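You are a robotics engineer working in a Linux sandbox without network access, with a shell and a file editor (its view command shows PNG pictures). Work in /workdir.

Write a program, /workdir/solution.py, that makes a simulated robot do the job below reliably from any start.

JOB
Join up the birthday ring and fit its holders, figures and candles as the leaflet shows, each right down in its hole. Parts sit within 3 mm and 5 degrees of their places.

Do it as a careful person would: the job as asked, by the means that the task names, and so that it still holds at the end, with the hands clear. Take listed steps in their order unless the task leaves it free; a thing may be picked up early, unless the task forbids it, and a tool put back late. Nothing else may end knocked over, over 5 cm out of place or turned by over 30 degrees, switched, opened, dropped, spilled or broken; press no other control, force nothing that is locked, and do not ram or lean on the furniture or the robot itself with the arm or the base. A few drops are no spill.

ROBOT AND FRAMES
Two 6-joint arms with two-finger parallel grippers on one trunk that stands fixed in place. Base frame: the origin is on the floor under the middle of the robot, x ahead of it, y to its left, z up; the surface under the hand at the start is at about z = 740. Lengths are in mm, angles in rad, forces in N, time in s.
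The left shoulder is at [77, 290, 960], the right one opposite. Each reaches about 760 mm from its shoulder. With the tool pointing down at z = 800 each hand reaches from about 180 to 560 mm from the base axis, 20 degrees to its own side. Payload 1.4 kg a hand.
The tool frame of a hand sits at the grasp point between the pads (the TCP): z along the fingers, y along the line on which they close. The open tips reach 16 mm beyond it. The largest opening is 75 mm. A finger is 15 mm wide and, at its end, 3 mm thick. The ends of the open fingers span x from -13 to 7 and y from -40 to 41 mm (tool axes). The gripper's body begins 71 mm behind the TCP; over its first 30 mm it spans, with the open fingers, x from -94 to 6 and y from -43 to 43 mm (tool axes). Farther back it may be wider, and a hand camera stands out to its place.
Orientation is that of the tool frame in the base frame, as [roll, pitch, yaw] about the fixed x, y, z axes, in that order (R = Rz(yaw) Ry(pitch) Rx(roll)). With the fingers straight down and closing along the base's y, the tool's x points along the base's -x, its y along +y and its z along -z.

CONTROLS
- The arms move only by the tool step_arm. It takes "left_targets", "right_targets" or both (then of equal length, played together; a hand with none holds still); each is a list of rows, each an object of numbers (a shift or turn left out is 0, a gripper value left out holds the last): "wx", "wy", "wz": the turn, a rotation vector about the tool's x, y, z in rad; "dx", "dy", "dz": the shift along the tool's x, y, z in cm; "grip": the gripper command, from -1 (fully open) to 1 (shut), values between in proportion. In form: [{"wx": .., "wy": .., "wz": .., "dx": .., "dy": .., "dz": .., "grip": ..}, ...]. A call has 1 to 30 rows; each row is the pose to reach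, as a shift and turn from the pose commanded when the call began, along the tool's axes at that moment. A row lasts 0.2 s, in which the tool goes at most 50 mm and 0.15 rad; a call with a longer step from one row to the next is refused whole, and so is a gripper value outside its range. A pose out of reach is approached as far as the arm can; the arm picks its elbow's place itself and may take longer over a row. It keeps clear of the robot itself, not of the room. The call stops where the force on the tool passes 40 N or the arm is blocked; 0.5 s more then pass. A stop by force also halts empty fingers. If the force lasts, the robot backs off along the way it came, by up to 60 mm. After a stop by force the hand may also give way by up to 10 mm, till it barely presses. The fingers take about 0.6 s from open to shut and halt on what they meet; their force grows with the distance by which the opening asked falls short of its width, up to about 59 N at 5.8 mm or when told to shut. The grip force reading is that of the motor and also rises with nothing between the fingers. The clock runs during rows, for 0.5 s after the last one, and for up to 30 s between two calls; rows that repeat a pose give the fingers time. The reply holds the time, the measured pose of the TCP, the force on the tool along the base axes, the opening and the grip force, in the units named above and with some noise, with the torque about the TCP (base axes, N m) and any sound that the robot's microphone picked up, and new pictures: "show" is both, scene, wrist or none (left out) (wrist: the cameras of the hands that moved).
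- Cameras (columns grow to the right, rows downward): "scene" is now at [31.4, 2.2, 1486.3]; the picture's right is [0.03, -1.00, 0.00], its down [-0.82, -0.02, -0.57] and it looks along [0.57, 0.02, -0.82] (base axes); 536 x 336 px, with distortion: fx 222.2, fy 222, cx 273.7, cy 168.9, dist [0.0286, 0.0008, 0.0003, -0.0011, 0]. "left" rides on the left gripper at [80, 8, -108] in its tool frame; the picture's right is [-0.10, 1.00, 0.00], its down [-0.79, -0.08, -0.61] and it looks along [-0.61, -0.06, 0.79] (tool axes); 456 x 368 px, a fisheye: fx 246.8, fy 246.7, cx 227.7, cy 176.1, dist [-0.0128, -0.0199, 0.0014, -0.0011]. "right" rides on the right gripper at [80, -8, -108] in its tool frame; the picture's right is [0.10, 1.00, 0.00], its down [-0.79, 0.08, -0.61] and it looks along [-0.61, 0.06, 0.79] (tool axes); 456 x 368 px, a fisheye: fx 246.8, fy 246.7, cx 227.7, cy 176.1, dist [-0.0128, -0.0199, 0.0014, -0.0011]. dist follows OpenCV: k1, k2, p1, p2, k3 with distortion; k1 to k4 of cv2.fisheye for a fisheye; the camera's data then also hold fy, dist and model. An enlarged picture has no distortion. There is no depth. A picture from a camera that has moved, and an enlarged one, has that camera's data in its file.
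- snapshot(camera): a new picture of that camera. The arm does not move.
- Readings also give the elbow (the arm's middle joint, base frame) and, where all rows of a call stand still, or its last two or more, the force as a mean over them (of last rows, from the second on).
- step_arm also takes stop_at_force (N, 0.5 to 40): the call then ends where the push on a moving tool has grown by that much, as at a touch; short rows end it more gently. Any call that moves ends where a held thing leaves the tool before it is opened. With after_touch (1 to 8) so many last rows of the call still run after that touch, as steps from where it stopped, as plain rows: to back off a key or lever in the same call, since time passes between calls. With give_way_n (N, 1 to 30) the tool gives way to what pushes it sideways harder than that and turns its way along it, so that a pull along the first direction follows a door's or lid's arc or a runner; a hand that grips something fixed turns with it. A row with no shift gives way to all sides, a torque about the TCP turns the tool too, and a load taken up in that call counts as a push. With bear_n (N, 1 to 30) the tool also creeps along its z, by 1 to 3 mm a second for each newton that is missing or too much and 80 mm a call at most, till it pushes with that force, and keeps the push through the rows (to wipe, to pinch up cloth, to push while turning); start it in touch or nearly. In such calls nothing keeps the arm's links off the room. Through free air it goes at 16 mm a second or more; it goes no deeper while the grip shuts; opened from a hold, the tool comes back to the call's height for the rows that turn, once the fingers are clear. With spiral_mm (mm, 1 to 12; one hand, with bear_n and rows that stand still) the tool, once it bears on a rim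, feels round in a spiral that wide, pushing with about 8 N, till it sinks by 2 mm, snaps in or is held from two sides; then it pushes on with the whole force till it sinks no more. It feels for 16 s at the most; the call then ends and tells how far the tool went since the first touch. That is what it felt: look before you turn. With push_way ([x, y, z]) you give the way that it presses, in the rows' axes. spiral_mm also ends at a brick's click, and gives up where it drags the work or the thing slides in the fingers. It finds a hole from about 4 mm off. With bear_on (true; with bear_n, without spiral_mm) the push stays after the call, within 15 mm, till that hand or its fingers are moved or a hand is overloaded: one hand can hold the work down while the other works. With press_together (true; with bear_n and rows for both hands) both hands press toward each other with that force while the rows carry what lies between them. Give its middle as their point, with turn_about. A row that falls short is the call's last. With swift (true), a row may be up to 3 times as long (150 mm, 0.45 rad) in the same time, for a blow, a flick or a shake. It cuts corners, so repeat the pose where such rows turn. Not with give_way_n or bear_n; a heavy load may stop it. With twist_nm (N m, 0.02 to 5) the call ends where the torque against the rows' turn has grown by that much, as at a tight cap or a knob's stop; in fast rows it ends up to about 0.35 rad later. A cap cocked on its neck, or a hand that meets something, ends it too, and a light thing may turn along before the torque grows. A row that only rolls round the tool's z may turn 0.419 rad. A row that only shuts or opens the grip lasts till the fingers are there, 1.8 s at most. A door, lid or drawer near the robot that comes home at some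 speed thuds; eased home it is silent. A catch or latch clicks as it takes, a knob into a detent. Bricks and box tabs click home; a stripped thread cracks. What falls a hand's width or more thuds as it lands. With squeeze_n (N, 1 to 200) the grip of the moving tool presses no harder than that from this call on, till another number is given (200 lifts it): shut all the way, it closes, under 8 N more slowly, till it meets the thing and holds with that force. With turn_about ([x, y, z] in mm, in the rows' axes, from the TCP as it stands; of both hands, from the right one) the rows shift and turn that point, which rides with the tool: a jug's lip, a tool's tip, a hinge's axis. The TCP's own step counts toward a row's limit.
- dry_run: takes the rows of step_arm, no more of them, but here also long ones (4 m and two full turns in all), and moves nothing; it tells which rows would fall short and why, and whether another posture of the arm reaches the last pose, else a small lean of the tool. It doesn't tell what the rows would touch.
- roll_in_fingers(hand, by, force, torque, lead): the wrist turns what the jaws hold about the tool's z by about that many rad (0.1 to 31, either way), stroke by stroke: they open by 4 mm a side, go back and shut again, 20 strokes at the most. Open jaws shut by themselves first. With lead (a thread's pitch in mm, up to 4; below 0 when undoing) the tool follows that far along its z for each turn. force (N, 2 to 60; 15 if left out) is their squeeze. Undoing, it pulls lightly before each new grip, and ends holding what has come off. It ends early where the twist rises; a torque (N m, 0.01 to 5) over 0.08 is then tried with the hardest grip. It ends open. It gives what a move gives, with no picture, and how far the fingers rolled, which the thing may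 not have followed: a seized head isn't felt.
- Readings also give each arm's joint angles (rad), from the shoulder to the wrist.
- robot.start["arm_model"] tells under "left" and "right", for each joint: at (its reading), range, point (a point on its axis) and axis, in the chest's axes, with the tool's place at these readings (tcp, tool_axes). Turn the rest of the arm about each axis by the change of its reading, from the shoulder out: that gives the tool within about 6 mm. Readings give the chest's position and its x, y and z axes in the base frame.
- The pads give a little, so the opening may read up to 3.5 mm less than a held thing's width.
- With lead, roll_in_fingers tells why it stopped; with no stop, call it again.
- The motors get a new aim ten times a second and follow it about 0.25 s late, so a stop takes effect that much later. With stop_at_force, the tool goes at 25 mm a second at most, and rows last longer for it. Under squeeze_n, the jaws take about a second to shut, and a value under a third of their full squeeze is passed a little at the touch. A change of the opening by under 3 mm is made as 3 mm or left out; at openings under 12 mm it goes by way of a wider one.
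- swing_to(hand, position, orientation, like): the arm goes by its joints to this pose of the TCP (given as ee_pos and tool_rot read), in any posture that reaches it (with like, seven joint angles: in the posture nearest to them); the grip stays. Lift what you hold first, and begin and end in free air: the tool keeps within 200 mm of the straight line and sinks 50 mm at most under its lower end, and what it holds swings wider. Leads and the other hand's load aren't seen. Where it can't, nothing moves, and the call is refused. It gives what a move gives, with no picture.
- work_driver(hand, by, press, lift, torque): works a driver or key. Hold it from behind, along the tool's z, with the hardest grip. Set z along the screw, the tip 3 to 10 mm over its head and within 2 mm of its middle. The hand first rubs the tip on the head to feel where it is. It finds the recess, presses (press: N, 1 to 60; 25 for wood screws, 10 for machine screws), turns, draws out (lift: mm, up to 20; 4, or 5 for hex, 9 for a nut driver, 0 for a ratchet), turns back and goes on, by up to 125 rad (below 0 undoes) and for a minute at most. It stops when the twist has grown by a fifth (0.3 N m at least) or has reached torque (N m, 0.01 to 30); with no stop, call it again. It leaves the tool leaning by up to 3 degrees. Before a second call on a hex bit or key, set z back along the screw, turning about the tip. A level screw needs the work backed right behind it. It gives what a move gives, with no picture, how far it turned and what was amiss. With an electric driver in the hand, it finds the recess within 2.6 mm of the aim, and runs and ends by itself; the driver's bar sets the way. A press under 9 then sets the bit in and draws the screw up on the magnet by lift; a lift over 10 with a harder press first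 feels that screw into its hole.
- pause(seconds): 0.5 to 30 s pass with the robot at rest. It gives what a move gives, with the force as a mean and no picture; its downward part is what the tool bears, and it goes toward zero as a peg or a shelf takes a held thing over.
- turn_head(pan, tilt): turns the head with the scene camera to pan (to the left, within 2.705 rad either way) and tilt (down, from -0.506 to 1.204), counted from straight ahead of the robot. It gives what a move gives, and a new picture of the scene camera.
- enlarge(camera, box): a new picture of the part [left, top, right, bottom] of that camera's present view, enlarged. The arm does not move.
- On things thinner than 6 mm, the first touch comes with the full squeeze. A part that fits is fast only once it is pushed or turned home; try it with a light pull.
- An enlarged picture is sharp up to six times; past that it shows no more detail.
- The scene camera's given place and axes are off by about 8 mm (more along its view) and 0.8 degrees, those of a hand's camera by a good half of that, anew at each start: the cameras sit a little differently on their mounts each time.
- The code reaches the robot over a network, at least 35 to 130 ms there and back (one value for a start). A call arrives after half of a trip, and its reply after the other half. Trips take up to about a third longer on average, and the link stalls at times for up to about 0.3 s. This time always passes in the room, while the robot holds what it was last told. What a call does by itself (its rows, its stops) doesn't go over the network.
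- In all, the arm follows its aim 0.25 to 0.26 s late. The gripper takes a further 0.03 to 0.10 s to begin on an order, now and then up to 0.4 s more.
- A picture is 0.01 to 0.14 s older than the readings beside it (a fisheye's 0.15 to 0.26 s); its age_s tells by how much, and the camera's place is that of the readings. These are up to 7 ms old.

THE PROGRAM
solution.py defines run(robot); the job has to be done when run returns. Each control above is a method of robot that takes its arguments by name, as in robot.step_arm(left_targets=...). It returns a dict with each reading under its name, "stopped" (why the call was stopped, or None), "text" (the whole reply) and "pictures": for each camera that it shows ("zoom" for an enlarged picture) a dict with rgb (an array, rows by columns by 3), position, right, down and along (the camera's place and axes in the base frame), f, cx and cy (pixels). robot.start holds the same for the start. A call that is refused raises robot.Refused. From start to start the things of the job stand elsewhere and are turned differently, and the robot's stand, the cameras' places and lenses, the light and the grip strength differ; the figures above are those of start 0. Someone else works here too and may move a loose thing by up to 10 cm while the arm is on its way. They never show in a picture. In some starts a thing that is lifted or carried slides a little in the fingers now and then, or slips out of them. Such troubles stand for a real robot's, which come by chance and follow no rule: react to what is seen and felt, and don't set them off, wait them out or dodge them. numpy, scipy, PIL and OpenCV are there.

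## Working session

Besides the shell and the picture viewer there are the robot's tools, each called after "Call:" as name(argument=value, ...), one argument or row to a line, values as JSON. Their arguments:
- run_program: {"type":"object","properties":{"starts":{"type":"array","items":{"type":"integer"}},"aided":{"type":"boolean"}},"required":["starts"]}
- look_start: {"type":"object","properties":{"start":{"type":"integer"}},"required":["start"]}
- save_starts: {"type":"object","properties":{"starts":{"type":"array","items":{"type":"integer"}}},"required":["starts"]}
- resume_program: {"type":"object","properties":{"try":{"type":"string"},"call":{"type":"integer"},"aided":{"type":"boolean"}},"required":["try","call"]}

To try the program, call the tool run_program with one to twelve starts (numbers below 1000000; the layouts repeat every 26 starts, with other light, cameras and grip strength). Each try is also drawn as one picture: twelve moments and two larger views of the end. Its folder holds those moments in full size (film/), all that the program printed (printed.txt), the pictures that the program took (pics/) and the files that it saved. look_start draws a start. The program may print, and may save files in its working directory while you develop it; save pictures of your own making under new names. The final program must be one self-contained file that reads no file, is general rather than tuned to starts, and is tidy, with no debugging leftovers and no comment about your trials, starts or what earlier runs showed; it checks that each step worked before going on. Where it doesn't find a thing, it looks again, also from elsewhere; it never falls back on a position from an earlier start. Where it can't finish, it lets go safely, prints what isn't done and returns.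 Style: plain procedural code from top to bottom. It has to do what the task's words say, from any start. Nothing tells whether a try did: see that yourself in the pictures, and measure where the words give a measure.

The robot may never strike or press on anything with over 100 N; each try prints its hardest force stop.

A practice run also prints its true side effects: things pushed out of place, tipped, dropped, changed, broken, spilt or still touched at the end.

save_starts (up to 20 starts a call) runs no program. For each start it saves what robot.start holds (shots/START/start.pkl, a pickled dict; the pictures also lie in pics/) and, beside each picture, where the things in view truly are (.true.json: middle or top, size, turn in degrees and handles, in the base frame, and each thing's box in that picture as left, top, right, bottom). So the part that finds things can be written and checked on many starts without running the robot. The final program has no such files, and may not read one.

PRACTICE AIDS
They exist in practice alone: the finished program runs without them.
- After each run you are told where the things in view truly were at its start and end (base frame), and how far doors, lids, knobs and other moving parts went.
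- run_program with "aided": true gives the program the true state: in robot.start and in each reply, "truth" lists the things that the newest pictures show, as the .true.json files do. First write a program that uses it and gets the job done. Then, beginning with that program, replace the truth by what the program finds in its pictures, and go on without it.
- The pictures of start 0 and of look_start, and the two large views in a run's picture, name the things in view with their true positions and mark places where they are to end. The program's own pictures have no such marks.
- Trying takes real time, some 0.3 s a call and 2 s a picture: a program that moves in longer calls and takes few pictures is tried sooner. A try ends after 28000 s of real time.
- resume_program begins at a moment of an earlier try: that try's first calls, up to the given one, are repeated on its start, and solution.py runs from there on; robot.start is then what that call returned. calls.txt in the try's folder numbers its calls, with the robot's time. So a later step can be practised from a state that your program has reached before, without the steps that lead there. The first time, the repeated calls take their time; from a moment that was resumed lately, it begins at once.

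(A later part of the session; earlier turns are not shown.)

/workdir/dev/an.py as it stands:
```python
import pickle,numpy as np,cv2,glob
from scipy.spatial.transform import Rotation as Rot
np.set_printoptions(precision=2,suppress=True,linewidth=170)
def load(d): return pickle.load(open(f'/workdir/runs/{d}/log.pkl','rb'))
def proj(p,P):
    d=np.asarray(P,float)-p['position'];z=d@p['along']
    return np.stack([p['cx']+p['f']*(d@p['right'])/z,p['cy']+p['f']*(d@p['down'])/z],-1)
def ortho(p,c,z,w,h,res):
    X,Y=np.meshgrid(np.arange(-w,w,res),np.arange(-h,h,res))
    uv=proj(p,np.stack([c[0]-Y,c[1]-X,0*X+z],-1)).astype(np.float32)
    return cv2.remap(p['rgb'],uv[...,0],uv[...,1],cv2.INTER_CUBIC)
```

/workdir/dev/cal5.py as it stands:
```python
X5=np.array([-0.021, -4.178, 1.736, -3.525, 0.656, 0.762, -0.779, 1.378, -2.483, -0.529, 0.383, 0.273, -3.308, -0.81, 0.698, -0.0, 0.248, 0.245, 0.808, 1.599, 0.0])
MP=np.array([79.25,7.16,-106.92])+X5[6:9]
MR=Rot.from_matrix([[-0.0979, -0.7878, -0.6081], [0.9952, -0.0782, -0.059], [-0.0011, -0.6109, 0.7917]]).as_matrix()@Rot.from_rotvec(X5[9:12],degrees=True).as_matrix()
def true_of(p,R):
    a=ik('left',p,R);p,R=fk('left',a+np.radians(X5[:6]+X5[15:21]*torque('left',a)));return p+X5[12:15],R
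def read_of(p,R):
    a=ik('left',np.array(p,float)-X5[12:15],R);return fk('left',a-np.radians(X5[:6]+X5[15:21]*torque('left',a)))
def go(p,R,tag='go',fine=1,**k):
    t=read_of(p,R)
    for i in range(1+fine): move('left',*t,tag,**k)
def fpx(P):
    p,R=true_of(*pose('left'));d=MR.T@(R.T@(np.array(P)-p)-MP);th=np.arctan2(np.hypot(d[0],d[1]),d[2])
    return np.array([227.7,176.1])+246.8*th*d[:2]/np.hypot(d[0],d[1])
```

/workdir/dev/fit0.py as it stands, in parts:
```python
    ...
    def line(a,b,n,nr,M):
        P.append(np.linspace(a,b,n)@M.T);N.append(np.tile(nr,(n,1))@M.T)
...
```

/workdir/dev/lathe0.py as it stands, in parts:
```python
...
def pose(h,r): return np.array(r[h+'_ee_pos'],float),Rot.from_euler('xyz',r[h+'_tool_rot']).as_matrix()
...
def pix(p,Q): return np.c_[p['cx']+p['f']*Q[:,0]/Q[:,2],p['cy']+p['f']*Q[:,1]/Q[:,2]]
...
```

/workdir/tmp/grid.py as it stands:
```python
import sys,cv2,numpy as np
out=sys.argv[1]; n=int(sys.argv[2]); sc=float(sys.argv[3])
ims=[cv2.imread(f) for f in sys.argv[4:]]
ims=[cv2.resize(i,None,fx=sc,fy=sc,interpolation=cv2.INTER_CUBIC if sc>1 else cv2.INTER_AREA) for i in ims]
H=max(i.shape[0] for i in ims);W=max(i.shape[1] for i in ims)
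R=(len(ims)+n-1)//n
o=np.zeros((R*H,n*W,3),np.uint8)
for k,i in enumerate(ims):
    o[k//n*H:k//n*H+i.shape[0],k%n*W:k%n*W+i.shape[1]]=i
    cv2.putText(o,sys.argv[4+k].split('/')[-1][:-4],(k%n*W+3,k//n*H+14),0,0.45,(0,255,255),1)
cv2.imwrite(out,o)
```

View /workdir/tmp/a.png

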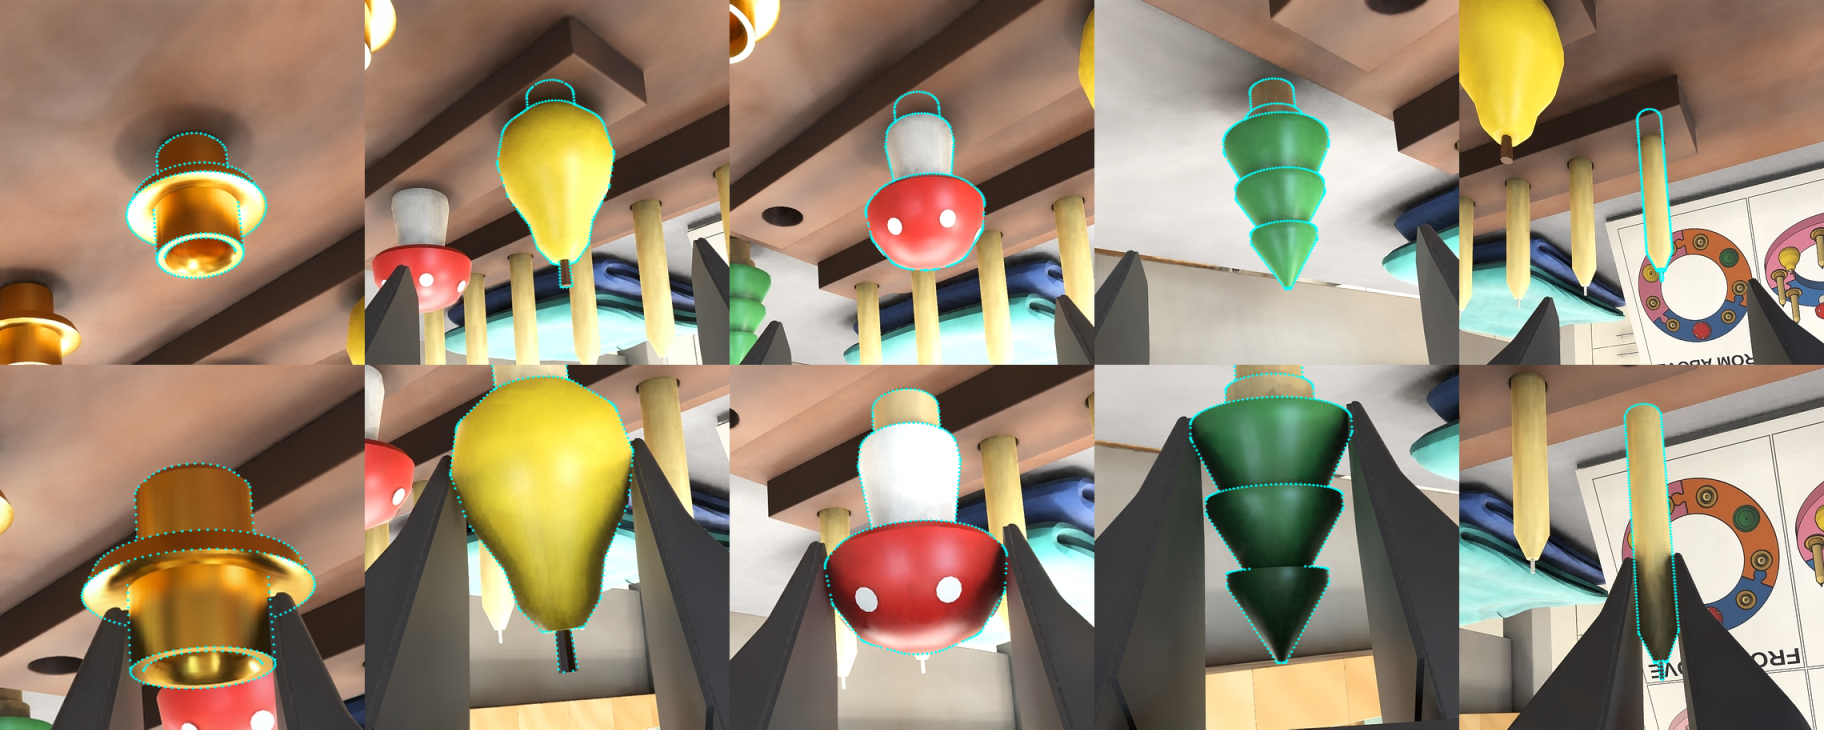

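```bash
cd /workdir
cat > tmp/fing.py <<'EOF'
import sys;sys.path.insert(0,'/workdir/dev')
from lathe0 import *
L=load('010_start5');o=[]
for tag,name,k,r in L:
    if 'left_ee_pos' in r: last=r
    if name=='enlarge' and tag=='fingers':
        p=r['pictures']['zoom'];print(last['left_width'],p['f'],p['cx'],p['cy'])
        Y,Z=np.meshgrid(np.arange(-70,70,.2),np.arange(30,-70,-.2))
        Q=(np.stack([0*Y+6.5,Y,Z],-1).reshape(-1,3)-MP)@MR;uv=pix(p,Q).reshape(Y.shape+(2,)).astype(np.float32)
        im=cv2.remap(p['rgb'],uv[...,0],uv[...,1],cv2.INTER_CUBIC)[...,::-1];im=np.ascontiguousarray((255*(im/255.)**.55).astype(np.uint8))
        for y in range(-60,70,10): cv2.line(im,(int((y+70)*5),0),(int((y+70)*5),500),(0,200,0) if y else (0,0,255),1)
        for z in range(20,-70,-10): cv2.line(im,(0,(30-z)*5),(700,(30-z)*5),(0,200,0) if z else (0,0,255),1)
        o.append(im)
cv2.imwrite('/workdir/tmp/a.png',np.vstack([np.hstack(o[:2]),np.hstack(o[2:])]))
s=pickle.load(open('/workdir/shots/5/start.pkl','rb'))
for h in('left','right'):
    p,R=pose(h,s);c=s['pictures'][h];print(h,R.T@(np.array(c['position'])-p),np.round(R.T@np.array([c['right'],c['down'],c['along']]).T,4).tolist(),{k:v for k,v in c.items() if k not in('rgb','position','right','down','along')})
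EOF
python3 tmp/fing.py
```

```text
74.8 558.8 229.7 298.1
38.7 558.8 229.7 298.1
0.0 558.8 229.7 298.1
0.0 1439.4 232.0 388.0
left [  78.73    6.8  -107.  ] [[-0.097, -0.7879, -0.6081], [0.9952, -0.0776, -0.0583], [-0.0013, -0.6109, 0.7917]] {'f': 246.8, 'cx': 227.7, 'cy': 176.1, 'fy': 246.7, 'dist': array([-0.01, -0.02,  0.  , -0.  ]), 'model': 'fisheye', 'age_s': 0.252}
right [  80.16   -7.85 -108.04] [[0.0973, -0.7882, -0.6077], [0.9953, 0.0766, 0.06], [-0.0008, -0.6107, 0.7919]] {'f': 246.8, 'cx': 227.7, 'cy': 176.1, 'fy': 246.7, 'dist': array([-0.01, -0.02,  0.  , -0.  ]), 'model': 'fisheye', 'age_s': 0.167}
```

View /workdir/tmp/a.png

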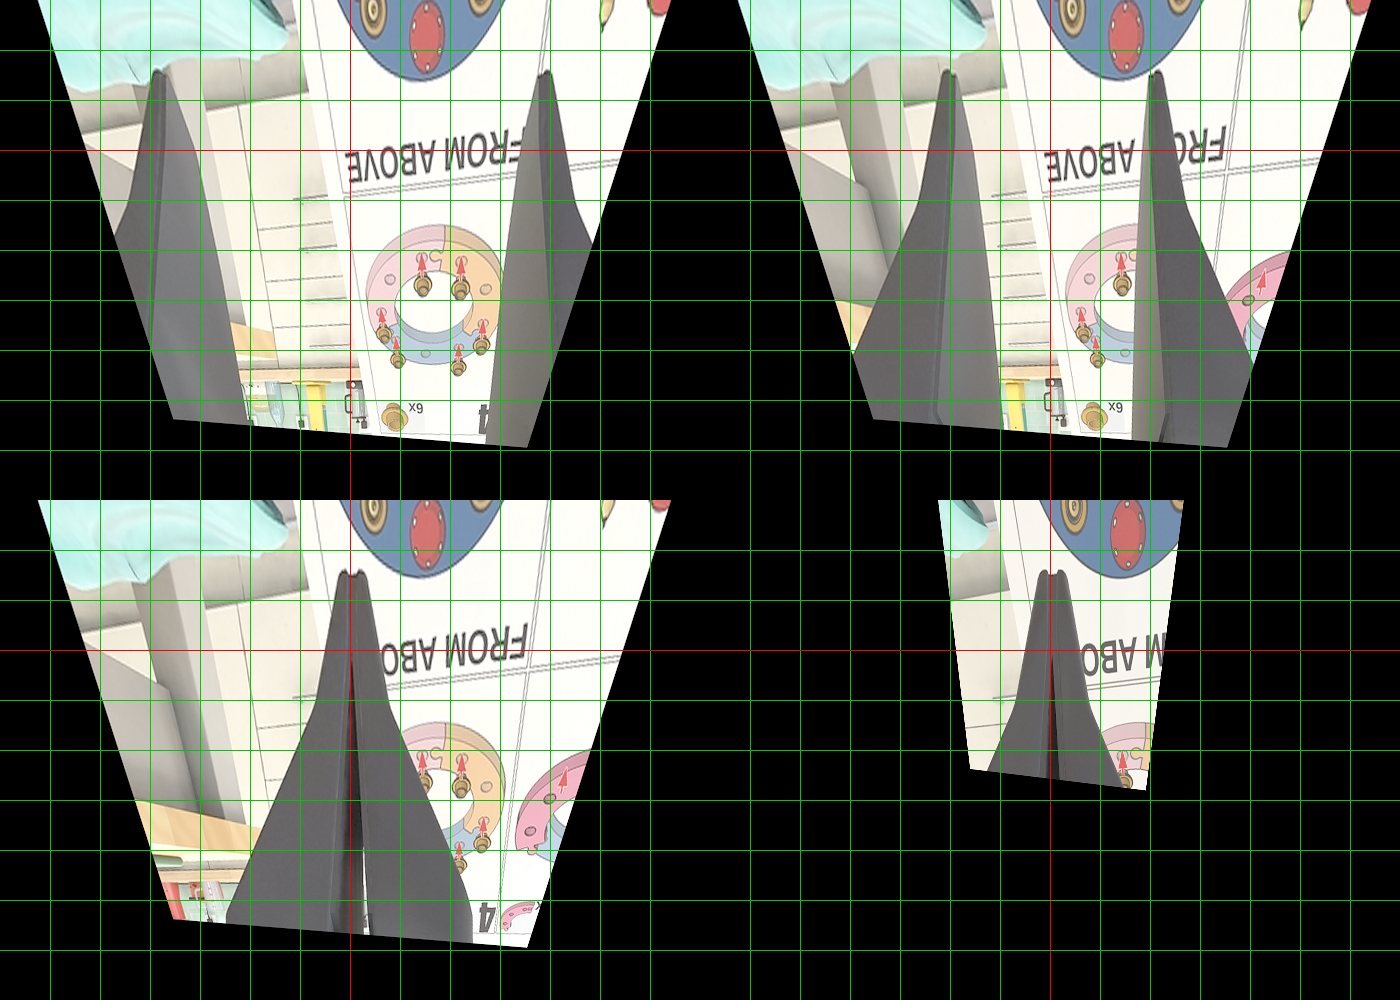

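```bash
cd /workdir
cat > tmp/o.py <<'EOF'
import sys;sys.path.insert(0,'/workdir/dev')
from an import *
L=load('006_start5')
for t,r in L:
    for k,p in r.get('pictures',{}).items(): print(t,k,p['f'],p['cx'],p['cy'],p['position'])
Z=[r['pictures']['zoom'] for t,r in L if 'zoom' in r.get('pictures',{})]
S=[r['pictures']['scene'] for t,r in L if 'scene' in r.get('pictures',{})][-1]
def mos(z,c,w,h,res):
    o=ortho(S,c,z,w,h,res)
    for p in sorted(Z,key=lambda p:p['f']):
        m=ortho(dict(p,rgb=np.ones((336,536),np.uint8)*255),c,z,w,h,res)==255;o[m]=ortho(p,c,z,w,h,res)[m]
    o=np.ascontiguousarray(o[...,::-1])
    for y in range(-400,900,100):
        u=int((c[1]-y+w)/res);cv2.line(o,(u,0),(u,12),(0,255,255),1);cv2.putText(o,str(y),(u,24),0,.4,(0,255,255))
    for x in range(100,900,50):
        v=int((c[0]-x+h)/res);cv2.line(o,(0,v),(12,v),(0,255,255),1);cv2.putText(o,str(x),(14,v),0,.4,(0,255,255))
    return o
cv2.imwrite('/workdir/tmp/a.png',np.vstack([mos(748,(420,200),560,280,.8),mos(762,(450,-60),210,100,.3)[:,:1400]]))
EOF
python3 tmp/o.py; rm -f tmp/b.png; python3 tmp/grid.py tmp/b.png 1 1.5 runs/009_start5/pics/008_zoom.png
```

```text
head scene 238.6 273.7 168.9 [  25.9   22.2 1483.9]
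z zoom 1067.9 257.4 397.7 [  25.9   22.2 1483.9]
z zoom 919.3 22.0 8.0 [  25.9   22.2 1483.9]
z zoom 792.4 638.7 185.3 [  25.9   22.2 1483.9]
z zoom 917.1 350.4 88.8 [  25.9   22.2 1483.9]
z zoom 1413.6 -152.8 17.1 [  25.9   22.2 1483.9]
z zoom 1417.7 -112.6 -219.7 [  25.9   22.2 1483.9]
```

View /workdir/tmp/a.png

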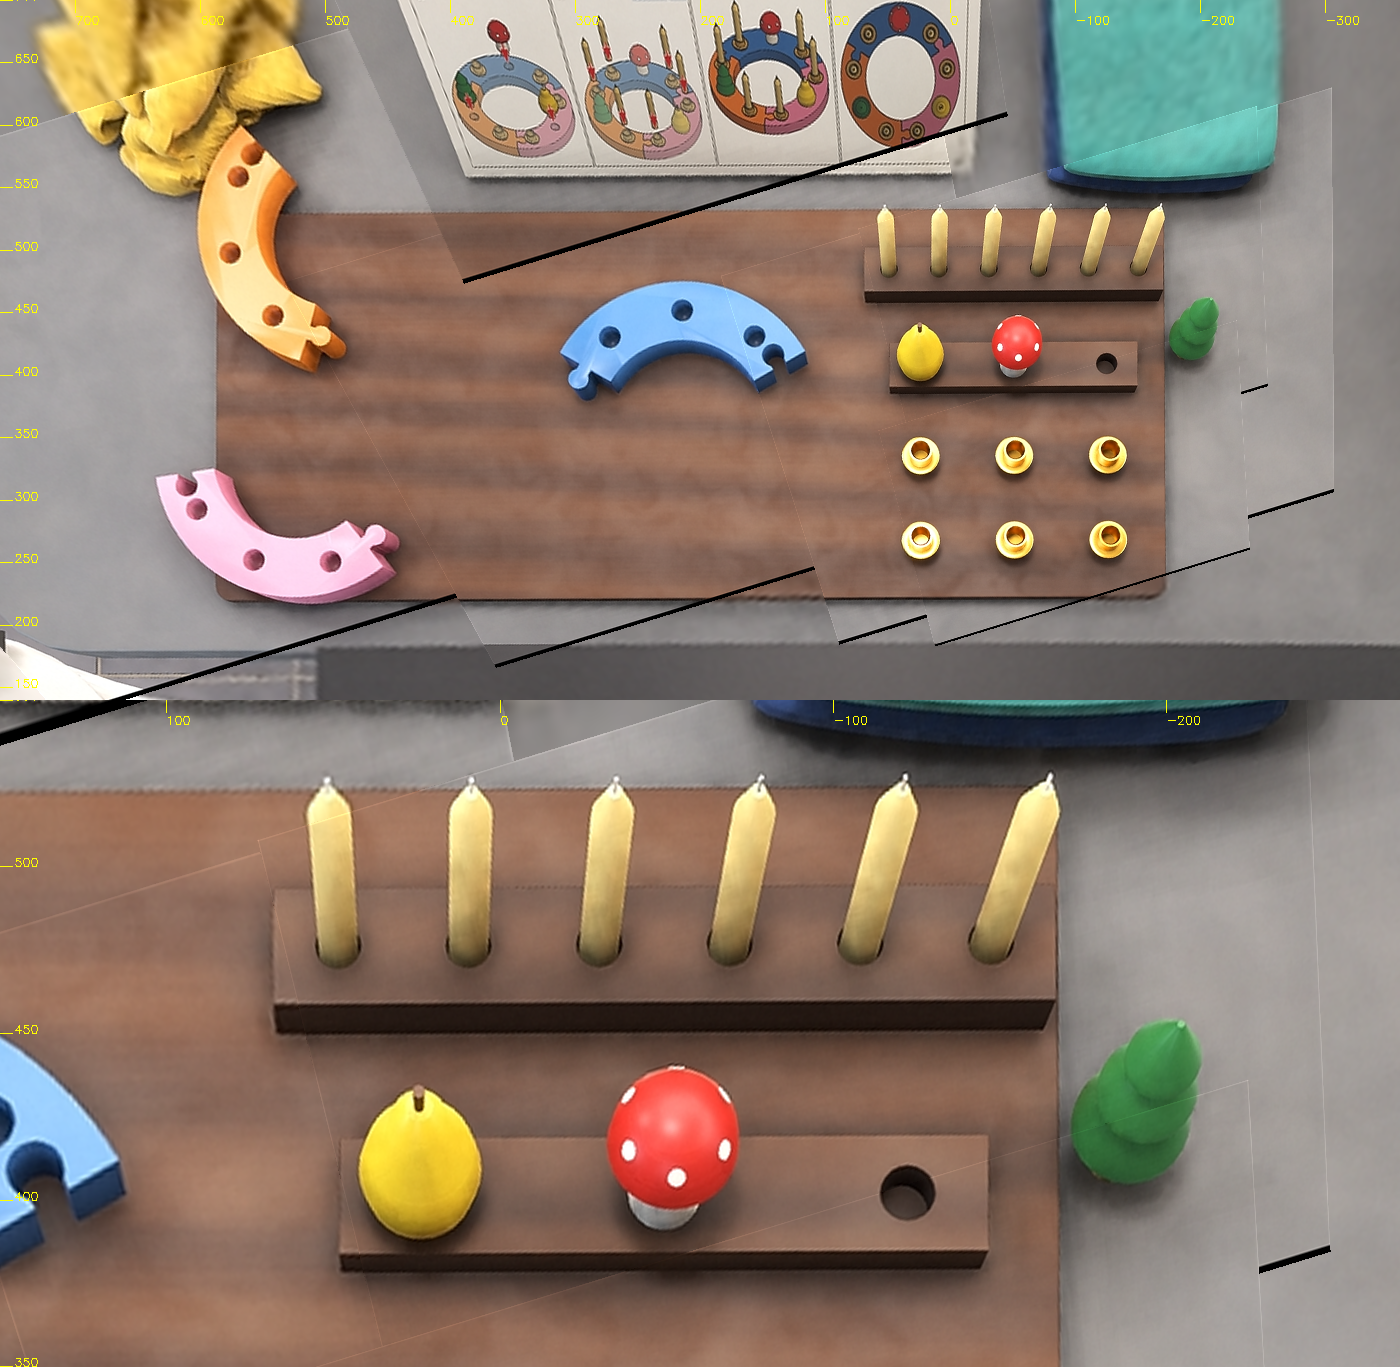

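View /workdir/tmp/b.png

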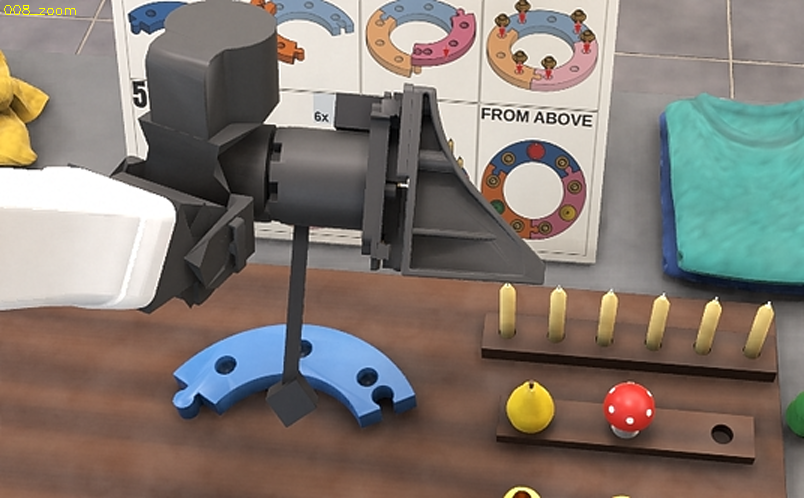

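```bash
cd /workdir
cat > src/p0_shapes.py <<'EOF'
"""Joins the birthday ring and fits its holders, figures and candles.

The head camera maps the table. Each part is then measured with the hand's camera, picked up,
measured again in the fingers, steered over its hole, lowered, and checked.
Poses are 4 x 4 matrices in the base frame; lengths are in mm.
"""
import cv2
import numpy as np
from scipy.optimize import least_squares
from scipy.spatial import ConvexHull
from scipy.spatial.transform import Rotation

# ---------------------------------------------------------------- the kit

TABLE_Z = 740.0
BOARD_Z = 748.0
PIECES = ("blue", "orange", "pink")
FIGURE_OF = {"blue": "toadstool", "orange": "fir", "pink": "pear"}
COUNTS = {"blue": 1, "orange": 1, "pink": 1, "toadstool": 1, "fir": 1, "pear": 1, "holder": 6, "candle": 6}
RING_RADIUS = 90.0
RING_HEIGHT = 20.0
PEG_LENGTH = {"holder": 12.0, "toadstool": 11.0, "fir": 11.0, "pear": 11.0, "candle": 12.0}

# Turned parts: (radius, height) from the foot upwards.
PROFILES = {
    "holder": [(0, 0), (6.45, 0), (7.6, 1.2), (7.6, 12), (13.5, 12), (15, 15), (9.2, 13), (9.2, 25),
               (7.55, 25), (6.7, 22), (6.7, 13), (0, 13)],
    "toadstool": [(0, 0), (7.6, 0), (7.6, 11), (11, 11), (11.5, 14.6), (8.5, 34), (17.9, 36.7), (19.5, 38.8),
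                  (18.3, 46.3), (13, 53.8), (5.6, 57.1), (0, 58)],
    "fir": [(0, 0), (7.5, 0), (7.5, 11), (9.85, 11), (9.85, 17.5), (17.6, 18.3), (17.6, 21.1), (10.8, 35),
            (14.7, 35), (14.7, 37.8), (7.1, 50.5), (10.7, 50.7), (10.7, 53.5), (0.9, 69.5), (0, 69.5)],
    "pear": [(0, 0), (7.6, 0), (7.6, 11), (11.6, 11), (16.7, 15.8), (18.7, 24.7), (16.3, 34.8), (10.1, 45.1),
             (8.1, 53.1), (4.2, 58.1), (1.6, 58.1), (1.8, 66.3), (0, 66.3)],
    "candle": [(0, 0), (5.7, 0), (6, 0.6), (6, 73.3), (2, 82.3), (0.6, 82.3), (0.6, 87.5), (0, 87.5)],
}
CREASES = {"holder": (4, 5, 7, 8)}


# ---------------------------------------------------------------- poses

def frame(rotation, position):
    pose = np.eye(4)
    pose[:3, :3], pose[:3, 3] = rotation, position
    return pose


def shift(x, y, z):
    return frame(np.eye(3), (x, y, z))


def turn(axis, degrees):
    c, s = np.cos(np.radians(degrees)), np.sin(np.radians(degrees))
    i, j = {"x": (1, 2), "y": (2, 0), "z": (0, 1)}[axis]
    pose = np.eye(4)
    pose[i, i], pose[i, j], pose[j, i], pose[j, j] = c, -s, s, c
    return pose


def inverse(pose):
    return frame(pose[:3, :3].T, -pose[:3, :3].T @ pose[:3, 3])


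def apply(pose, points):
    return np.asarray(points, float) @ pose[:3, :3].T + pose[:3, 3]


def nudge(pose, step):
    """The pose turned about its own origin by step[:3] and shifted by step[3:]."""
    return frame(Rotation.from_rotvec(step[:3]).as_matrix() @ pose[:3, :3], pose[:3, 3] + step[3:])


def between(a, b):
    """The step that nudges a into b."""
    return np.r_[Rotation.from_matrix(b[:3, :3] @ a[:3, :3].T).as_rotvec(), b[:3, 3] - a[:3, 3]]


def unit(vectors):
    return vectors / (np.linalg.norm(vectors, axis=-1, keepdims=True) + 1e-12)


def bearing(vector):
    return np.degrees(np.arctan2(vector[1], vector[0]))


def lean(pose):
    """Degrees between the pose's z and the vertical."""
    return np.degrees(np.arccos(np.clip(pose[2, 2], -1, 1)))


def spread(tilt, yaw, flat, height):
    """Covariance of a pose from its errors in degrees and mm."""
    return np.diag(np.r_[np.radians([tilt, tilt, yaw]), flat, flat, height] ** 2)


# ---------------------------------------------------------------- shapes

def arc(centre, radius, start, end, count=40):
    angles = np.radians(np.linspace(start, end, count))
    return np.add(centre, radius * np.c_[np.cos(angles), np.sin(angles)])


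def piece_loops():
    """A ring piece about the ring's centre: its socket lies at -60 degrees, its knob at +60."""
    knob = np.vstack([[(113.37, -0.22), (95.26, -0.22)], arc((90, 10.48), 8.0, -48.9, 228.9),
                      [(84.74, -0.22), (66.33, -0.22)]]) @ turn("z", 60)[:2, :2].T
    socket = np.vstack([[(66.33, 0.22), (84.02, 0.22)], arc((90, 10.43), 8.79, 227.1, -47.1),
                        [(95.98, 0.22), (113.37, 0.22)]]) @ turn("z", -60)[:2, :2].T
    rim = np.vstack([arc((0, 0), 113.37, -59, 59, 90), knob, arc((0, 0), 66.33, 59, -59, 60), socket])
    return [rim] + [arc(RING_RADIUS * turn("z", angle)[:2, 0], 8.62, 360, 0) for angle in (-40, 0, 40)]


def plank_loops(depth, length, holes=(), radius=0.0):
    rim = np.array([(1, -1), (1, 1), (-1, 1), (-1, -1)]) * (depth / 2, length / 2)
    return [rim] + [arc((0, y), radius, 360, 0) for y in holes]


def distance_field(loops, cell):
    """Signed distance to a figure given by its rim and its holes, on a grid."""
    corner = loops[0].min(0) - 30
    solid = np.zeros(((loops[0].max(0) + 30 - corner) / cell).astype(int)[::-1], np.uint8)
    cv2.fillPoly(solid, [np.round((loop - corner) / cell * 16).astype(np.int32) for loop in loops], 1, shift=4)
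    field = cv2.distanceTransform(1 - solid, cv2.DIST_L2, 5) - cv2.distanceTransform(solid, cv2.DIST_L2, 5) + solid
    return {"field": field * cell, "corner": corner, "cell": cell}


def along_loop(loop, step):
    """Evenly spaced points on a closed line, with its direction at each."""
    sides = np.roll(loop, -1, 0) - loop
    lengths = np.linalg.norm(sides, axis=1)
    ends = np.cumsum(lengths)
    at = np.arange(step / 2, ends[-1], step)
    index = np.searchsorted(ends, at)
    return loop[index] + unit(sides[index]) * (at - ends[index] + lengths[index])[:, None], unit(sides[index])


def flat_shape(loops, height, cell=0.5):
    low, high = loops[0].min(0), loops[0].max(0)
    rim = along_loop(loops[0], 8)[0]
    return {"loops": loops, "height": height, "centre": np.r_[(low + high) / 2, height / 2],
            "reach": np.linalg.norm(np.r_[high - low, height]) / 2,
            "skin": np.vstack([np.c_[rim, np.full(len(rim), z)] for z in (0, height)]),
            **distance_field(loops, cell)}


def turned_shape(profile):
    profile = np.array(profile, float)
    height = profile[:, 1].max()
    section = np.vstack([profile, profile[::-1] * (-1, 1)])
    line = np.vstack([profile, along_loop(profile, 8)[0]])
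    return {"profile": profile, "section": section, "height": height, "centre": np.array([0, 0, height / 2]),
            "reach": np.hypot(profile[:, 0], profile[:, 1] - height / 2).max(),
            "skin": np.vstack([np.c_[arc((0, 0), r, 0, 330, 12), np.full(12, z)] for r, z in line if r > 1]),
            **distance_field([section], 0.2)}


SHAPES = {kind: turned_shape(profile) for kind, profile in PROFILES.items()}
SHAPES.update(dict.fromkeys(PIECES, flat_shape(piece_loops(), RING_HEIGHT, 0.25)))
SHAPES["candle rack"] = flat_shape(plank_loops(34, 236, np.arange(-100, 101, 40), 7.0), 16)
SHAPES["figure rack"] = flat_shape(plank_loops(34, 196, (-75, 0, 75), 8.4), 11)
SHAPES["board"] = flat_shape(plank_loops(310, 760), BOARD_Z - TABLE_Z, 1.0)


def distance(kind, pose, points):
    """Signed distance of points from a thing's surface."""
    shape = SHAPES[kind]
    local = apply(inverse(pose), points)
    if "profile" in shape:
        plane = np.stack([np.hypot(local[..., 0], local[..., 1]), local[..., 2]], -1)
    else:
        plane = local[..., :2]
    cells = (plane - shape["corner"]) / shape["cell"]
    inside = np.clip(cells, 0, np.array(shape["field"].shape[::-1]) - 1)
    index = np.rint(inside).astype(int)
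    gap = shape["field"][index[..., 1], index[..., 0]] + np.abs(cells - inside).max(-1) * shape["cell"]
    if "profile" in shape:
        return gap
    rise = np.abs(local[..., 2] - shape["height"] / 2) - shape["height"] / 2
    return np.hypot(np.maximum(gap, 0), np.maximum(rise, 0)) + np.minimum(np.maximum(gap, rise), 0)


def middle(kind, pose):
    return apply(pose, SHAPES[kind]["centre"])


def resting_tilts(kind):
    """The tilts at which a turned part lies still on level ground."""
    shape = SHAPES[kind]
    heights = np.arange(0.25, shape["height"], 0.5)
    radii = np.arange(0.25, 20, 0.5)
    grid = np.stack(np.meshgrid(radii, [0], heights, indexing="ij"), -1).reshape(-1, 3)
    weight = (distance(kind, np.eye(4), grid) < 0) * grid[:, 0]
    balance = np.array([0, weight @ grid[:, 2] / weight.sum()])
    hull = shape["section"][ConvexHull(shape["section"]).vertices]
    tilts = []
    for a, b in zip(hull, np.roll(hull, -1, 0)):
        side = b - a
        if a[0] + b[0] > -1e-6 and 1 < (balance - a) @ unit(side) < np.linalg.norm(side) - 1:
            tilts.append(abs(bearing(side)))
    return sorted(tilts)


RESTING_TILTS = {kind: resting_tilts(kind) for kind in PROFILES}


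def resting_pose(kind, place, tilt, yaw):
    """A thing with its middle over place[:2] and its lowest point at the height place[2]."""
    pose = turn("z", yaw) @ turn("y", tilt)
    centre = middle(kind, pose)
    lowest = apply(pose, SHAPES[kind]["skin"])[:, 2].min()
    return shift(place[0] - centre[0], place[1] - centre[1], place[2] - lowest) @ pose


# The gripper in the tool frame, as convex blocks. A finger's y counts from its pad outwards.
FINGER_BLOCKS = [
    [(6.5, 0, 15.7), (6.5, 3, 15.7), (-6, 0, 15.7), (-6, 3, 15.7),
     (6.5, 1, -11), (6.5, 7.6, -11), (-30, 1, -11), (-30, 7, -11)],
    [(6.5, 1, -11), (6.5, 7.6, -11), (-30, 1, -11), (-30, 7, -11),
     (6.5, 3, -55), (6.5, 25, -55), (-70, 3, -55), (-70, 25, -55)],
    [(x, y, z) for x, z in ((6.5, -55), (-70, -50), (-94, -58), (-94, -71), (6.5, -71)) for y in (3, 25)],
]
BODY_BLOCKS = [
    [(x, y, z) for x in (-94, 6.5) for y in (-43, 43) for z in (-71, -101)],
    [(x, y, z) for x in (-76, -12) for y in (-32, 32) for z in (-101, -200)],
    [(x, y, z) for x in (-12, 80) for y in (-12, 12) for z in (-117, -127)],
    [(x, y, z) for x, z in ((89, -101), (71, -115), (85, -133), (103, -119)) for y in (-19, 19)],
]


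def convex_block(corners, step):
    """The bounding planes of a convex block, and points on its faces."""
    corners = np.array(corners, float)
    hull = ConvexHull(corners)
    points = []
    for a, b, c in corners[hull.simplices]:
        count = int(max(np.linalg.norm(a - b), np.linalg.norm(b - c), np.linalg.norm(a - c)) / step) + 1
        points += [a + (b - a) * i / count + (c - a) * j / count
                   for i in range(count + 1) for j in range(count + 1 - i)]
    points = np.vstack([corners, points])
    kept = np.unique(np.floor(points / step), axis=0, return_index=True)[1]
    return hull.equations, np.vstack([corners, points[kept]])


FINGER = [convex_block(block, step) for block, step in zip(FINGER_BLOCKS, (5, 9, 14))]
BODY = [convex_block(block, step) for block, step in zip(BODY_BLOCKS, (16, 30, 12, 12))]
FINGER_SKIN = np.vstack([points for _, points in FINGER])
BODY_SKIN = np.vstack([points for _, points in BODY])


def finger_skin(opening):
    finger = FINGER_SKIN + (0, opening / 2, 0)
    return np.vstack([finger, finger * (1, -1, 1)])


def gripper_distance(tool, opening, points):
    """Signed distance of points from the fingers and the body behind them."""
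    local = apply(inverse(tool), points)
    gap = (local @ BODY[0][0][:, :3].T + BODY[0][0][:, 3]).max(-1)
    local[..., 1] = np.abs(local[..., 1]) - opening / 2
    for planes, _ in FINGER:
        gap = np.minimum(gap, (local @ planes[:, :3].T + planes[:, 3]).max(-1))
    return gap
EOF
cat > src/p1_vision.py <<'EOF'


# ---------------------------------------------------------------- seeing
# A view is a pinhole picture: image, f, centre (pixels) and pose (x right, y down, z ahead).

RAY_STEPS = np.r_[1:30:1.0, 30:150:3.0]


def project(view, points):
    local = apply(inverse(view["pose"]), points)
    return view["centre"] + view["f"] * local[..., :2] / np.maximum(local[..., 2:], 1)


def on_level(view, pixels, height):
    """Where the rays of pixels meet the level at that height."""
    plane = (np.asarray(pixels, float) - view["centre"]) / view["f"]
    rays = np.concatenate([plane, np.ones_like(plane[..., :1])], -1) @ view["pose"][:3, :3].T
    eye = view["pose"][:3, 3]
    return eye + rays * (height - eye[2]) / np.minimum(rays[..., 2:], -0.05)


def in_picture(view, pixels, border=3):
    return ((pixels >= border) & (pixels < np.array(view["image"].shape[1::-1]) - 1 - border)).all(-1)


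def pixels_per_mm(view, point):
    return view["f"] / max(apply(inverse(view["pose"]), point)[2], 30)


def sample(image, pixels):
    pixels = pixels.astype(np.float32)
    return cv2.remap(image, pixels[..., 0], pixels[..., 1], cv2.INTER_LINEAR, borderMode=cv2.BORDER_REPLICATE)


def turned_edges(kind, eye, step):
    """Points and directions of a turned part's contours and creases, seen from eye in its own frame."""
    profile = SHAPES[kind]["profile"]
    sides = np.diff(profile, axis=0)
    normals = unit(sides)[:, ::-1] * (1, -1)
    sway = normals[:, 0] * np.hypot(eye[0], eye[1])
    facing = normals[:, 1] * (eye[2] - profile[:-1, 1]) - normals[:, 0] * profile[:-1, 0]
    rows = []
    for i, side in enumerate(sides):
        if sway[i] > abs(facing[i]):
            count = max(1, round(np.linalg.norm(side) / step))
            line = profile[i] + side * ((np.arange(count) + 0.5) / count)[:, None]
            for angle in np.arccos(-facing[i] / sway[i]) * np.array([-1, 1]):
                rows.append(np.c_[line, np.tile((angle, side[0], 0, side[1]), (count, 1))])
        if i:
            count = max(4, round(2 * np.pi * profile[i, 0] / step))
            angles = (np.arange(count) + 0.5) * 2 * np.pi / count
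            below, above = (sway[j] * np.cos(angles) + facing[j] > 0 for j in (i - 1, i))
            convex = sides[i - 1] @ normals[i] < 0
            angles = angles[(below != above) & convex | below & above & (i in CREASES.get(kind, ()))]
            rows.append(np.c_[np.tile(profile[i], (len(angles), 1)), angles, np.tile((0, 1, 0), (len(angles), 1))])
    r, z, angle, out, around, up = np.vstack(rows).T
    c, s = np.cos(angle + np.arctan2(eye[1], eye[0])), np.sin(angle + np.arctan2(eye[1], eye[0]))
    return np.c_[r * c, r * s, z], unit(np.c_[out * c - around * s, out * s + around * c, up])


def flat_edges(kind, eye, step):
    """Points and directions of a flat part's upper edges and of the lower ones that face the eye."""
    shape = SHAPES[kind]
    rows = []
    for i, loop in enumerate(shape["loops"]):
        line, way = along_loop(loop, step)
        rows.append(np.c_[line, np.full(len(line), shape["height"]), way])
        if i == 0:
            front = ((eye[:2] - line) * way[:, ::-1] * (1, -1)).sum(1) > 0.2 * eye[2]
            rows.append(np.c_[line, np.zeros(len(line)), way][front])
    rows = np.vstack(rows)
    return rows[:, :3], np.c_[rows[:, 3:], np.zeros(len(rows))]


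def unhidden(points, eye, things, gripper=None):
    """Which points the eye sees past the things and past the gripper (tool pose, opening)."""
    rays = unit(eye - points)
    steps = np.minimum(RAY_STEPS, np.linalg.norm(eye - points, axis=1)[:, None] - 15)
    path = points[:, None] + rays[:, None] * steps[..., None]
    seen = np.ones(len(points), bool)
    for thing in things:
        offset = middle(thing["kind"], thing["pose"]) - points
        near = seen & (np.linalg.norm(np.cross(offset, rays), axis=1) < SHAPES[thing["kind"]]["reach"] + 2)
        if near.any():
            seen[near] = distance(thing["kind"], thing["pose"], path[near]).min(1) > thing.get("halo", -0.35)
    if gripper is not None and seen.any():
        seen[seen] = gripper_distance(*gripper, path[seen][:, ::2]).min(1) > 1.5
    return seen


def outline(view, kind, pose, others=(), spacing=3.0):
    """The edges of a thing that show in the view, in the thing's own frame."""
    eye = view["pose"][:3, 3]
    step = max(0.5, spacing / pixels_per_mm(view, middle(kind, pose)))
    edges = turned_edges if kind in PROFILES else flat_edges
    points, ways = edges(kind, apply(inverse(pose), eye), step)
    inside = in_picture(view, project(view, apply(pose, points)), -40)
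    points, ways = points[inside], ways[inside]
    seen = unhidden(apply(pose, points), eye, [{"kind": kind, "pose": pose}, *others], view.get("gripper"))
    return points[seen], ways[seen]


def edge_pixels(view, pose, points, ways):
    pixels = project(view, apply(pose, points))
    tangents = unit(project(view, apply(pose, points + 0.1 * ways)) - pixels)
    return pixels, tangents[:, ::-1] * (-1, 1)


def nearest_edges(image, pixels, normals, span):
    """For each pixel: how far along its normal the best edge lies, and how strong it is."""
    offsets = np.arange(-span - 1, span + 1.01, 0.5)
    line = pixels[:, None] + offsets[:, None] * normals[:, None]
    across = normals[:, None, ::-1] * (1, -1)
    strips = [sample(image, line + side * across) for side in (-1, 0, 1)]
    strip = sum(strips) / 3
    slope = np.linalg.norm(strip[:, 2:] - strip[:, :-2], axis=2)
    sideways = np.linalg.norm(strips[0] - strips[2], axis=2)[:, 1:-1] / 2
    peak = (slope[:, 1:-1] >= slope[:, :-2]) & (slope[:, 1:-1] >= slope[:, 2:])
    strength = np.maximum(slope - 1.5 * sideways, 0)[:, 1:-1] * peak
    best = (np.sqrt(strength) * np.exp(-(offsets[2:-2] / span) ** 2)).argmax(1)
    rows = np.arange(len(best))
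    a, b, c = (slope[rows, best + k] for k in range(3))
    return offsets[best + 2] + 0.25 * np.clip((a - c) / np.minimum(a - 2 * b + c, -1e-6), -2, 2), strength[rows, best]


def fit_edges(view, pose, points, ways, prior, covariance, spans):
    """Moves a pose till its edges lie on the picture's. Gives pose, information and share of edges found."""
    stiffness = np.linalg.inv(covariance)
    information, found = np.zeros((6, 6)), 0.0
    for span in spans:
        pixels, normals = edge_pixels(view, pose, points, ways)
        inside = in_picture(view, pixels)
        if inside.sum() < 12:
            return pose, information, 0.0
        pixels, normals, local = pixels[inside], normals[inside], points[inside]
        offsets, strength = nearest_edges(view["image"], pixels, normals, span)
        targets = pixels + offsets[:, None] * normals
        noise = max(0.35, 0.09 * pixels_per_mm(view, apply(pose, local.mean(0))))
        for _ in range(3):
            world = apply(pose, local)
            seen = apply(inverse(view["pose"]), world)
            plane = seen[:, :2] / seen[:, 2:]
            errors = ((targets - view["centre"] - view["f"] * plane) * normals).sum(1)
            pull = (np.c_[normals, -(normals * plane).sum(1)] * view["f"] / seen[:, 2:]) @ view["pose"][:3, :3].T
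            jacobian = np.c_[np.cross(world - pose[:3, 3], pull), pull]
            weights = strength / (strength + 5) / (1 + (errors / max(1.5 * noise, span / 4)) ** 2)
            weights *= min(1, 60 / len(local)) / noise ** 2
            information = jacobian.T @ (jacobian * weights[:, None])
            wish = jacobian.T @ (weights * errors) + stiffness @ between(pose, prior)
            pose = nudge(pose, np.linalg.solve(information + stiffness, wish))
        found = np.mean(np.minimum(strength / 5, 1) * (np.abs(errors) < max(1.0, 2.5 * noise)))
    return pose, information, found


def edge_maps(view, scale):
    """The picture's edges, shrunk by scale, in twelve layers by direction."""
    if scale not in view.setdefault("maps", {}):
        image = cv2.GaussianBlur(view["image"], (0, 0), 0.5 * scale)[::scale, ::scale]
        gx, gy = cv2.Sobel(image, -1, 1, 0) / 8, cv2.Sobel(image, -1, 0, 1) / 8
        xx, xy, yy = (gx * gx).sum(2), (gx * gy).sum(2), (gy * gy).sum(2)
        power = xx + yy + 1e-6
        strength = power / (power + 25)
        view["maps"][scale] = np.array([
            cv2.GaussianBlur((((np.cos(a) ** 2 * xx + np.sin(2 * a) * xy + np.sin(a) ** 2 * yy) / power) ** 6
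                              * strength).astype(np.float32), (0, 0), 0.8) for a in np.arange(12) * np.pi / 12])
    return view["maps"][scale]


def slide(maps, layers, pixels, reach):
    """The mean of the maps under a pattern of pixels, for every shift of it within reach."""
    total = np.zeros((2 * reach + 1, 2 * reach + 1), np.float32)
    height, width = maps.shape[1:]
    for layer, (u, v) in zip(layers, np.rint(pixels).astype(int) - reach):
        left, top = max(u, 0), max(v, 0)
        right, bottom = min(u + 2 * reach + 1, width), min(v + 2 * reach + 1, height)
        if left < right and top < bottom:
            total[top - v:bottom - v, left - u:right - u] += maps[layer, top:bottom, left:right]
    return total / max(len(pixels), 1)


def best_shifts(view, pixels, normals, reach, count):
    """The shifts in pixels, within reach, at which a pattern of edges matches the picture best."""
    scale = int(np.clip(np.ptp(pixels, axis=0).max() / 70, 1, 4))
    layers = np.rint(np.arctan2(normals[:, 1], normals[:, 0]) / np.pi * 12).astype(int) % 12
    cells = int(reach / scale) + 1
    every = len(pixels) // 200 + 1
    scores = slide(edge_maps(view, scale), layers[::every], pixels[::every] / scale, cells)
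    v, u = np.nonzero(scores >= cv2.dilate(scores, np.ones((5, 5))))
    order = np.argsort(-scores[v, u])[:count]
    return [(scores[v[i], u[i]], (np.array([u[i], v[i]]) - cells) * scale) for i in order]


def shifted_in_view(view, kind, pose, pixels, covariance):
    """The likeliest shift of a thing that moves its image by so many pixels."""
    centre = middle(kind, pose)
    slope = (project(view, centre + np.eye(3)) - project(view, centre)).T
    room = covariance[3:, 3:]
    return shift(*room @ slope.T @ np.linalg.solve(slope @ room @ slope.T, pixels)) @ pose


def refine(view, kind, pose, prior, covariance, others=(), span=6):
    """Fits a thing that is already near its image. Gives pose, information and share of edges found."""
    for spans in ((span, (span + 3) / 2), (3, 2, 2)):
        points, ways = outline(view, kind, pose, others)
        pose, information, found = fit_edges(view, pose, points, ways, prior, covariance, spans)
    return pose, information, found


def measure(view, kind, prior, covariance, others=(), reach=10.0):
    """Seeks a thing within reach (mm) of its prior pose. Gives pose, information and share of edges found."""
    points, ways = outline(view, kind, prior, others)
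    pixels, normals = edge_pixels(view, prior, points, ways)
    inside = in_picture(view, pixels)
    if inside.sum() < 12:
        return prior, np.zeros((6, 6)), 0.0
    scale = pixels_per_mm(view, apply(prior, points[inside].mean(0)))
    fits = []
    for _, offset in best_shifts(view, pixels[inside], normals[inside], reach * scale, 3):
        start = shifted_in_view(view, kind, prior, offset, covariance)
        fits.append(refine(view, kind, start, prior, covariance, others, np.clip(2 * scale, 4, 12)))
        if fits[-1][2] > 0.8:
            break
    return max(fits, key=lambda fit: fit[2])
EOF
cat > dev/mod.py <<'EOF'
import glob,pickle,time,sys
exec(''.join(open(f).read() for f in sorted(glob.glob('/workdir/src/p*.py'))))
np.set_printoptions(precision=2,suppress=True,linewidth=170)
def load(d): return pickle.load(open(f'/workdir/runs/{d}/log.pkl','rb'))
def asview(p):
    R=np.array([p['right'],p['down'],p['along']]).T
    return dict(image=cv2.GaussianBlur(p['rgb'].astype(np.float32),(0,0),0.7),f=p['f'],centre=np.array([p['cx'],p['cy']]),pose=frame(Rotation.from_matrix(R).as_matrix(),p['position']))
def drawv(view,things,sc=1,others=None,col=(0,255,255)):
    im=cv2.resize(np.clip(view['image'],0,255).astype(np.uint8)[...,::-1],None,fx=sc,fy=sc,interpolation=cv2.INTER_CUBIC)
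    for t in things:
        P=outline(view,t['kind'],t['pose'],[o for o in (others if others is not None else things) if o is not t],4/sc)[0]
        for u in project(view,apply(t['pose'],P)): cv2.circle(im,tuple(((u+.5)*sc*16-8).astype(int)),10,col,-1,cv2.LINE_AA,4)
    return im
def tile(ims,n,out='/workdir/tmp/a.png',sc=1):
    ims=[cv2.resize(i,None,fx=sc,fy=sc,interpolation=cv2.INTER_AREA) for i in ims]
    H=max(i.shape[0] for i in ims);W=max(i.shape[1] for i in ims);o=np.zeros(((len(ims)+n-1)//n*H,n*W,3),np.uint8)
    for k,i in enumerate(ims): o[k//n*H:k//n*H+i.shape[0],k%n*W:k%n*W+i.shape[1]]=i
    cv2.imwrite(out,o)
def survey_log(st):
    return load([d for d in sorted(glob.glob(f'/workdir/runs/00[567]_start{st}'))][-1].split('/')[-1])
def truth_things(L):
    T=[r['truth'] for t,r in L if r.get('truth')]
    T=T[0] if isinstance(T[0],list) else T[0]['things'];o=[]
    for t in T:
        k=t['name'].split();k=k[0] if k[0] not in('candle','birthday') else 'holder' if k[0]=='candle' else 'candle'
        if k in PIECES:
            P=turn('z',t['yaw']+90);P=shift(*(np.array(t['centre'])-apply(P,(70.7,0,10))))@P
        else: P=shift(*t['centre'][:2],t['foot_top_z'][0])
        o.append(dict(kind=k,pose=P,tilt=t['tilt'],centre=np.array(t['centre'])))
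    return o
EOF
cat > tmp/t.py <<'EOF'
exec(open('/workdir/dev/mod.py').read())
print(RESTING_TILTS,len(FINGER_SKIN),len(BODY_SKIN))
L=survey_log(5);Z=[asview(r['pictures']['zoom']) for t,r in L if 'zoom' in r.get('pictures',{})]
TH=truth_things(L)+[dict(kind='candle rack',pose=shift(485,-60,748)),dict(kind='figure rack',pose=shift(410,-60,748)),dict(kind='pear',pose=shift(410,15,748)),dict(kind='fir',pose=shift(425,-195,740))]
ims=[]
for v in Z[1:5]:
    got=[]
    for t in TH:
        if not in_picture(v,project(v,middle(t['kind'],t['pose'])),20): continue
        t0=time.time();P,I,f=measure(v,t['kind'],t['pose'],spread(1,2,15,3),[o for o in TH if 'rack' in o['kind'] and o is not t],22)
        if v is Z[4] or t['kind'] in PIECES: print(t['kind'],between(t['pose'],P)*[57,57,57,1,1,1],'%.2f %.2fs'%(f,time.time()-t0))
        got.append(dict(t,pose=P))
    ims.append(drawv(v,got,1.5))
tile(ims,2)
EOF
python3 tmp/t.py
```

```text
{'holder': [np.float64(0.0), np.float64(61.35238354319113), np.float64(120.11373315098244), np.float64(180.0)], 'toadstool': [np.float64(0.0), np.float64(72.99870503134836), np.float64(125.24757505834623), np.float64(155.9657118405574), np.float64(170.86982351772133)], 'fir': [np.float64(0.0), np.float64(99.85132734280808)], 'pear': [np.float64(0.0), np.float64(77.33493623495764), np.float64(103.36693069631684), np.float64(180.0)], 'candle': [np.float64(0.0), np.float64(90.0)]} 248 268
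orange [ -0.95   1.09   0.7   -5.22   3.33 -12.1 ] 0.97 0.16s
pink [ -0.97   0.47   0.47  -1.86   4.41 -13.22] 0.96 0.06s
blue [ -0.81   0.59  -0.06   0.52   8.45 -15.55] 0.97 0.06s
holder [ 2.62 -1.36 -0.37 -3.71 11.65  1.91] 0.68 0.20s
candle [-0.41 -0.43  0.14 -6.7   9.34 -3.42] 0.94 0.03s
candle [-0.43 -0.46  0.35 -5.49  9.99 -4.79] 0.95 0.04s
candle [-0.54 -0.29  0.75 -4.85 10.46 -5.55] 0.96 0.04s
candle [-0.55 -0.13  0.16 -6.14 11.44 -3.63] 0.95 0.03s
candle [-0.57  0.05  0.15 -6.24 12.19 -3.35] 0.94 0.02s
toadstool [  0.15   0.03  -0.01 -14.01  16.48  -0.28] 0.37 0.04s
candle rack [-0.65 -0.91 -0.02 -9.63  8.77  0.75] 0.68 0.21s
figure rack [ -0.86   0.19  -0.06 -12.97  14.    11.71] 0.76 0.19s
pear [-0.58  0.85  3.69 -1.77  8.66 -9.92] 0.70 0.08s
fir [ 0.18  1.8   0.41 -1.5   5.53 -1.6 ] 0.88 0.02s
```

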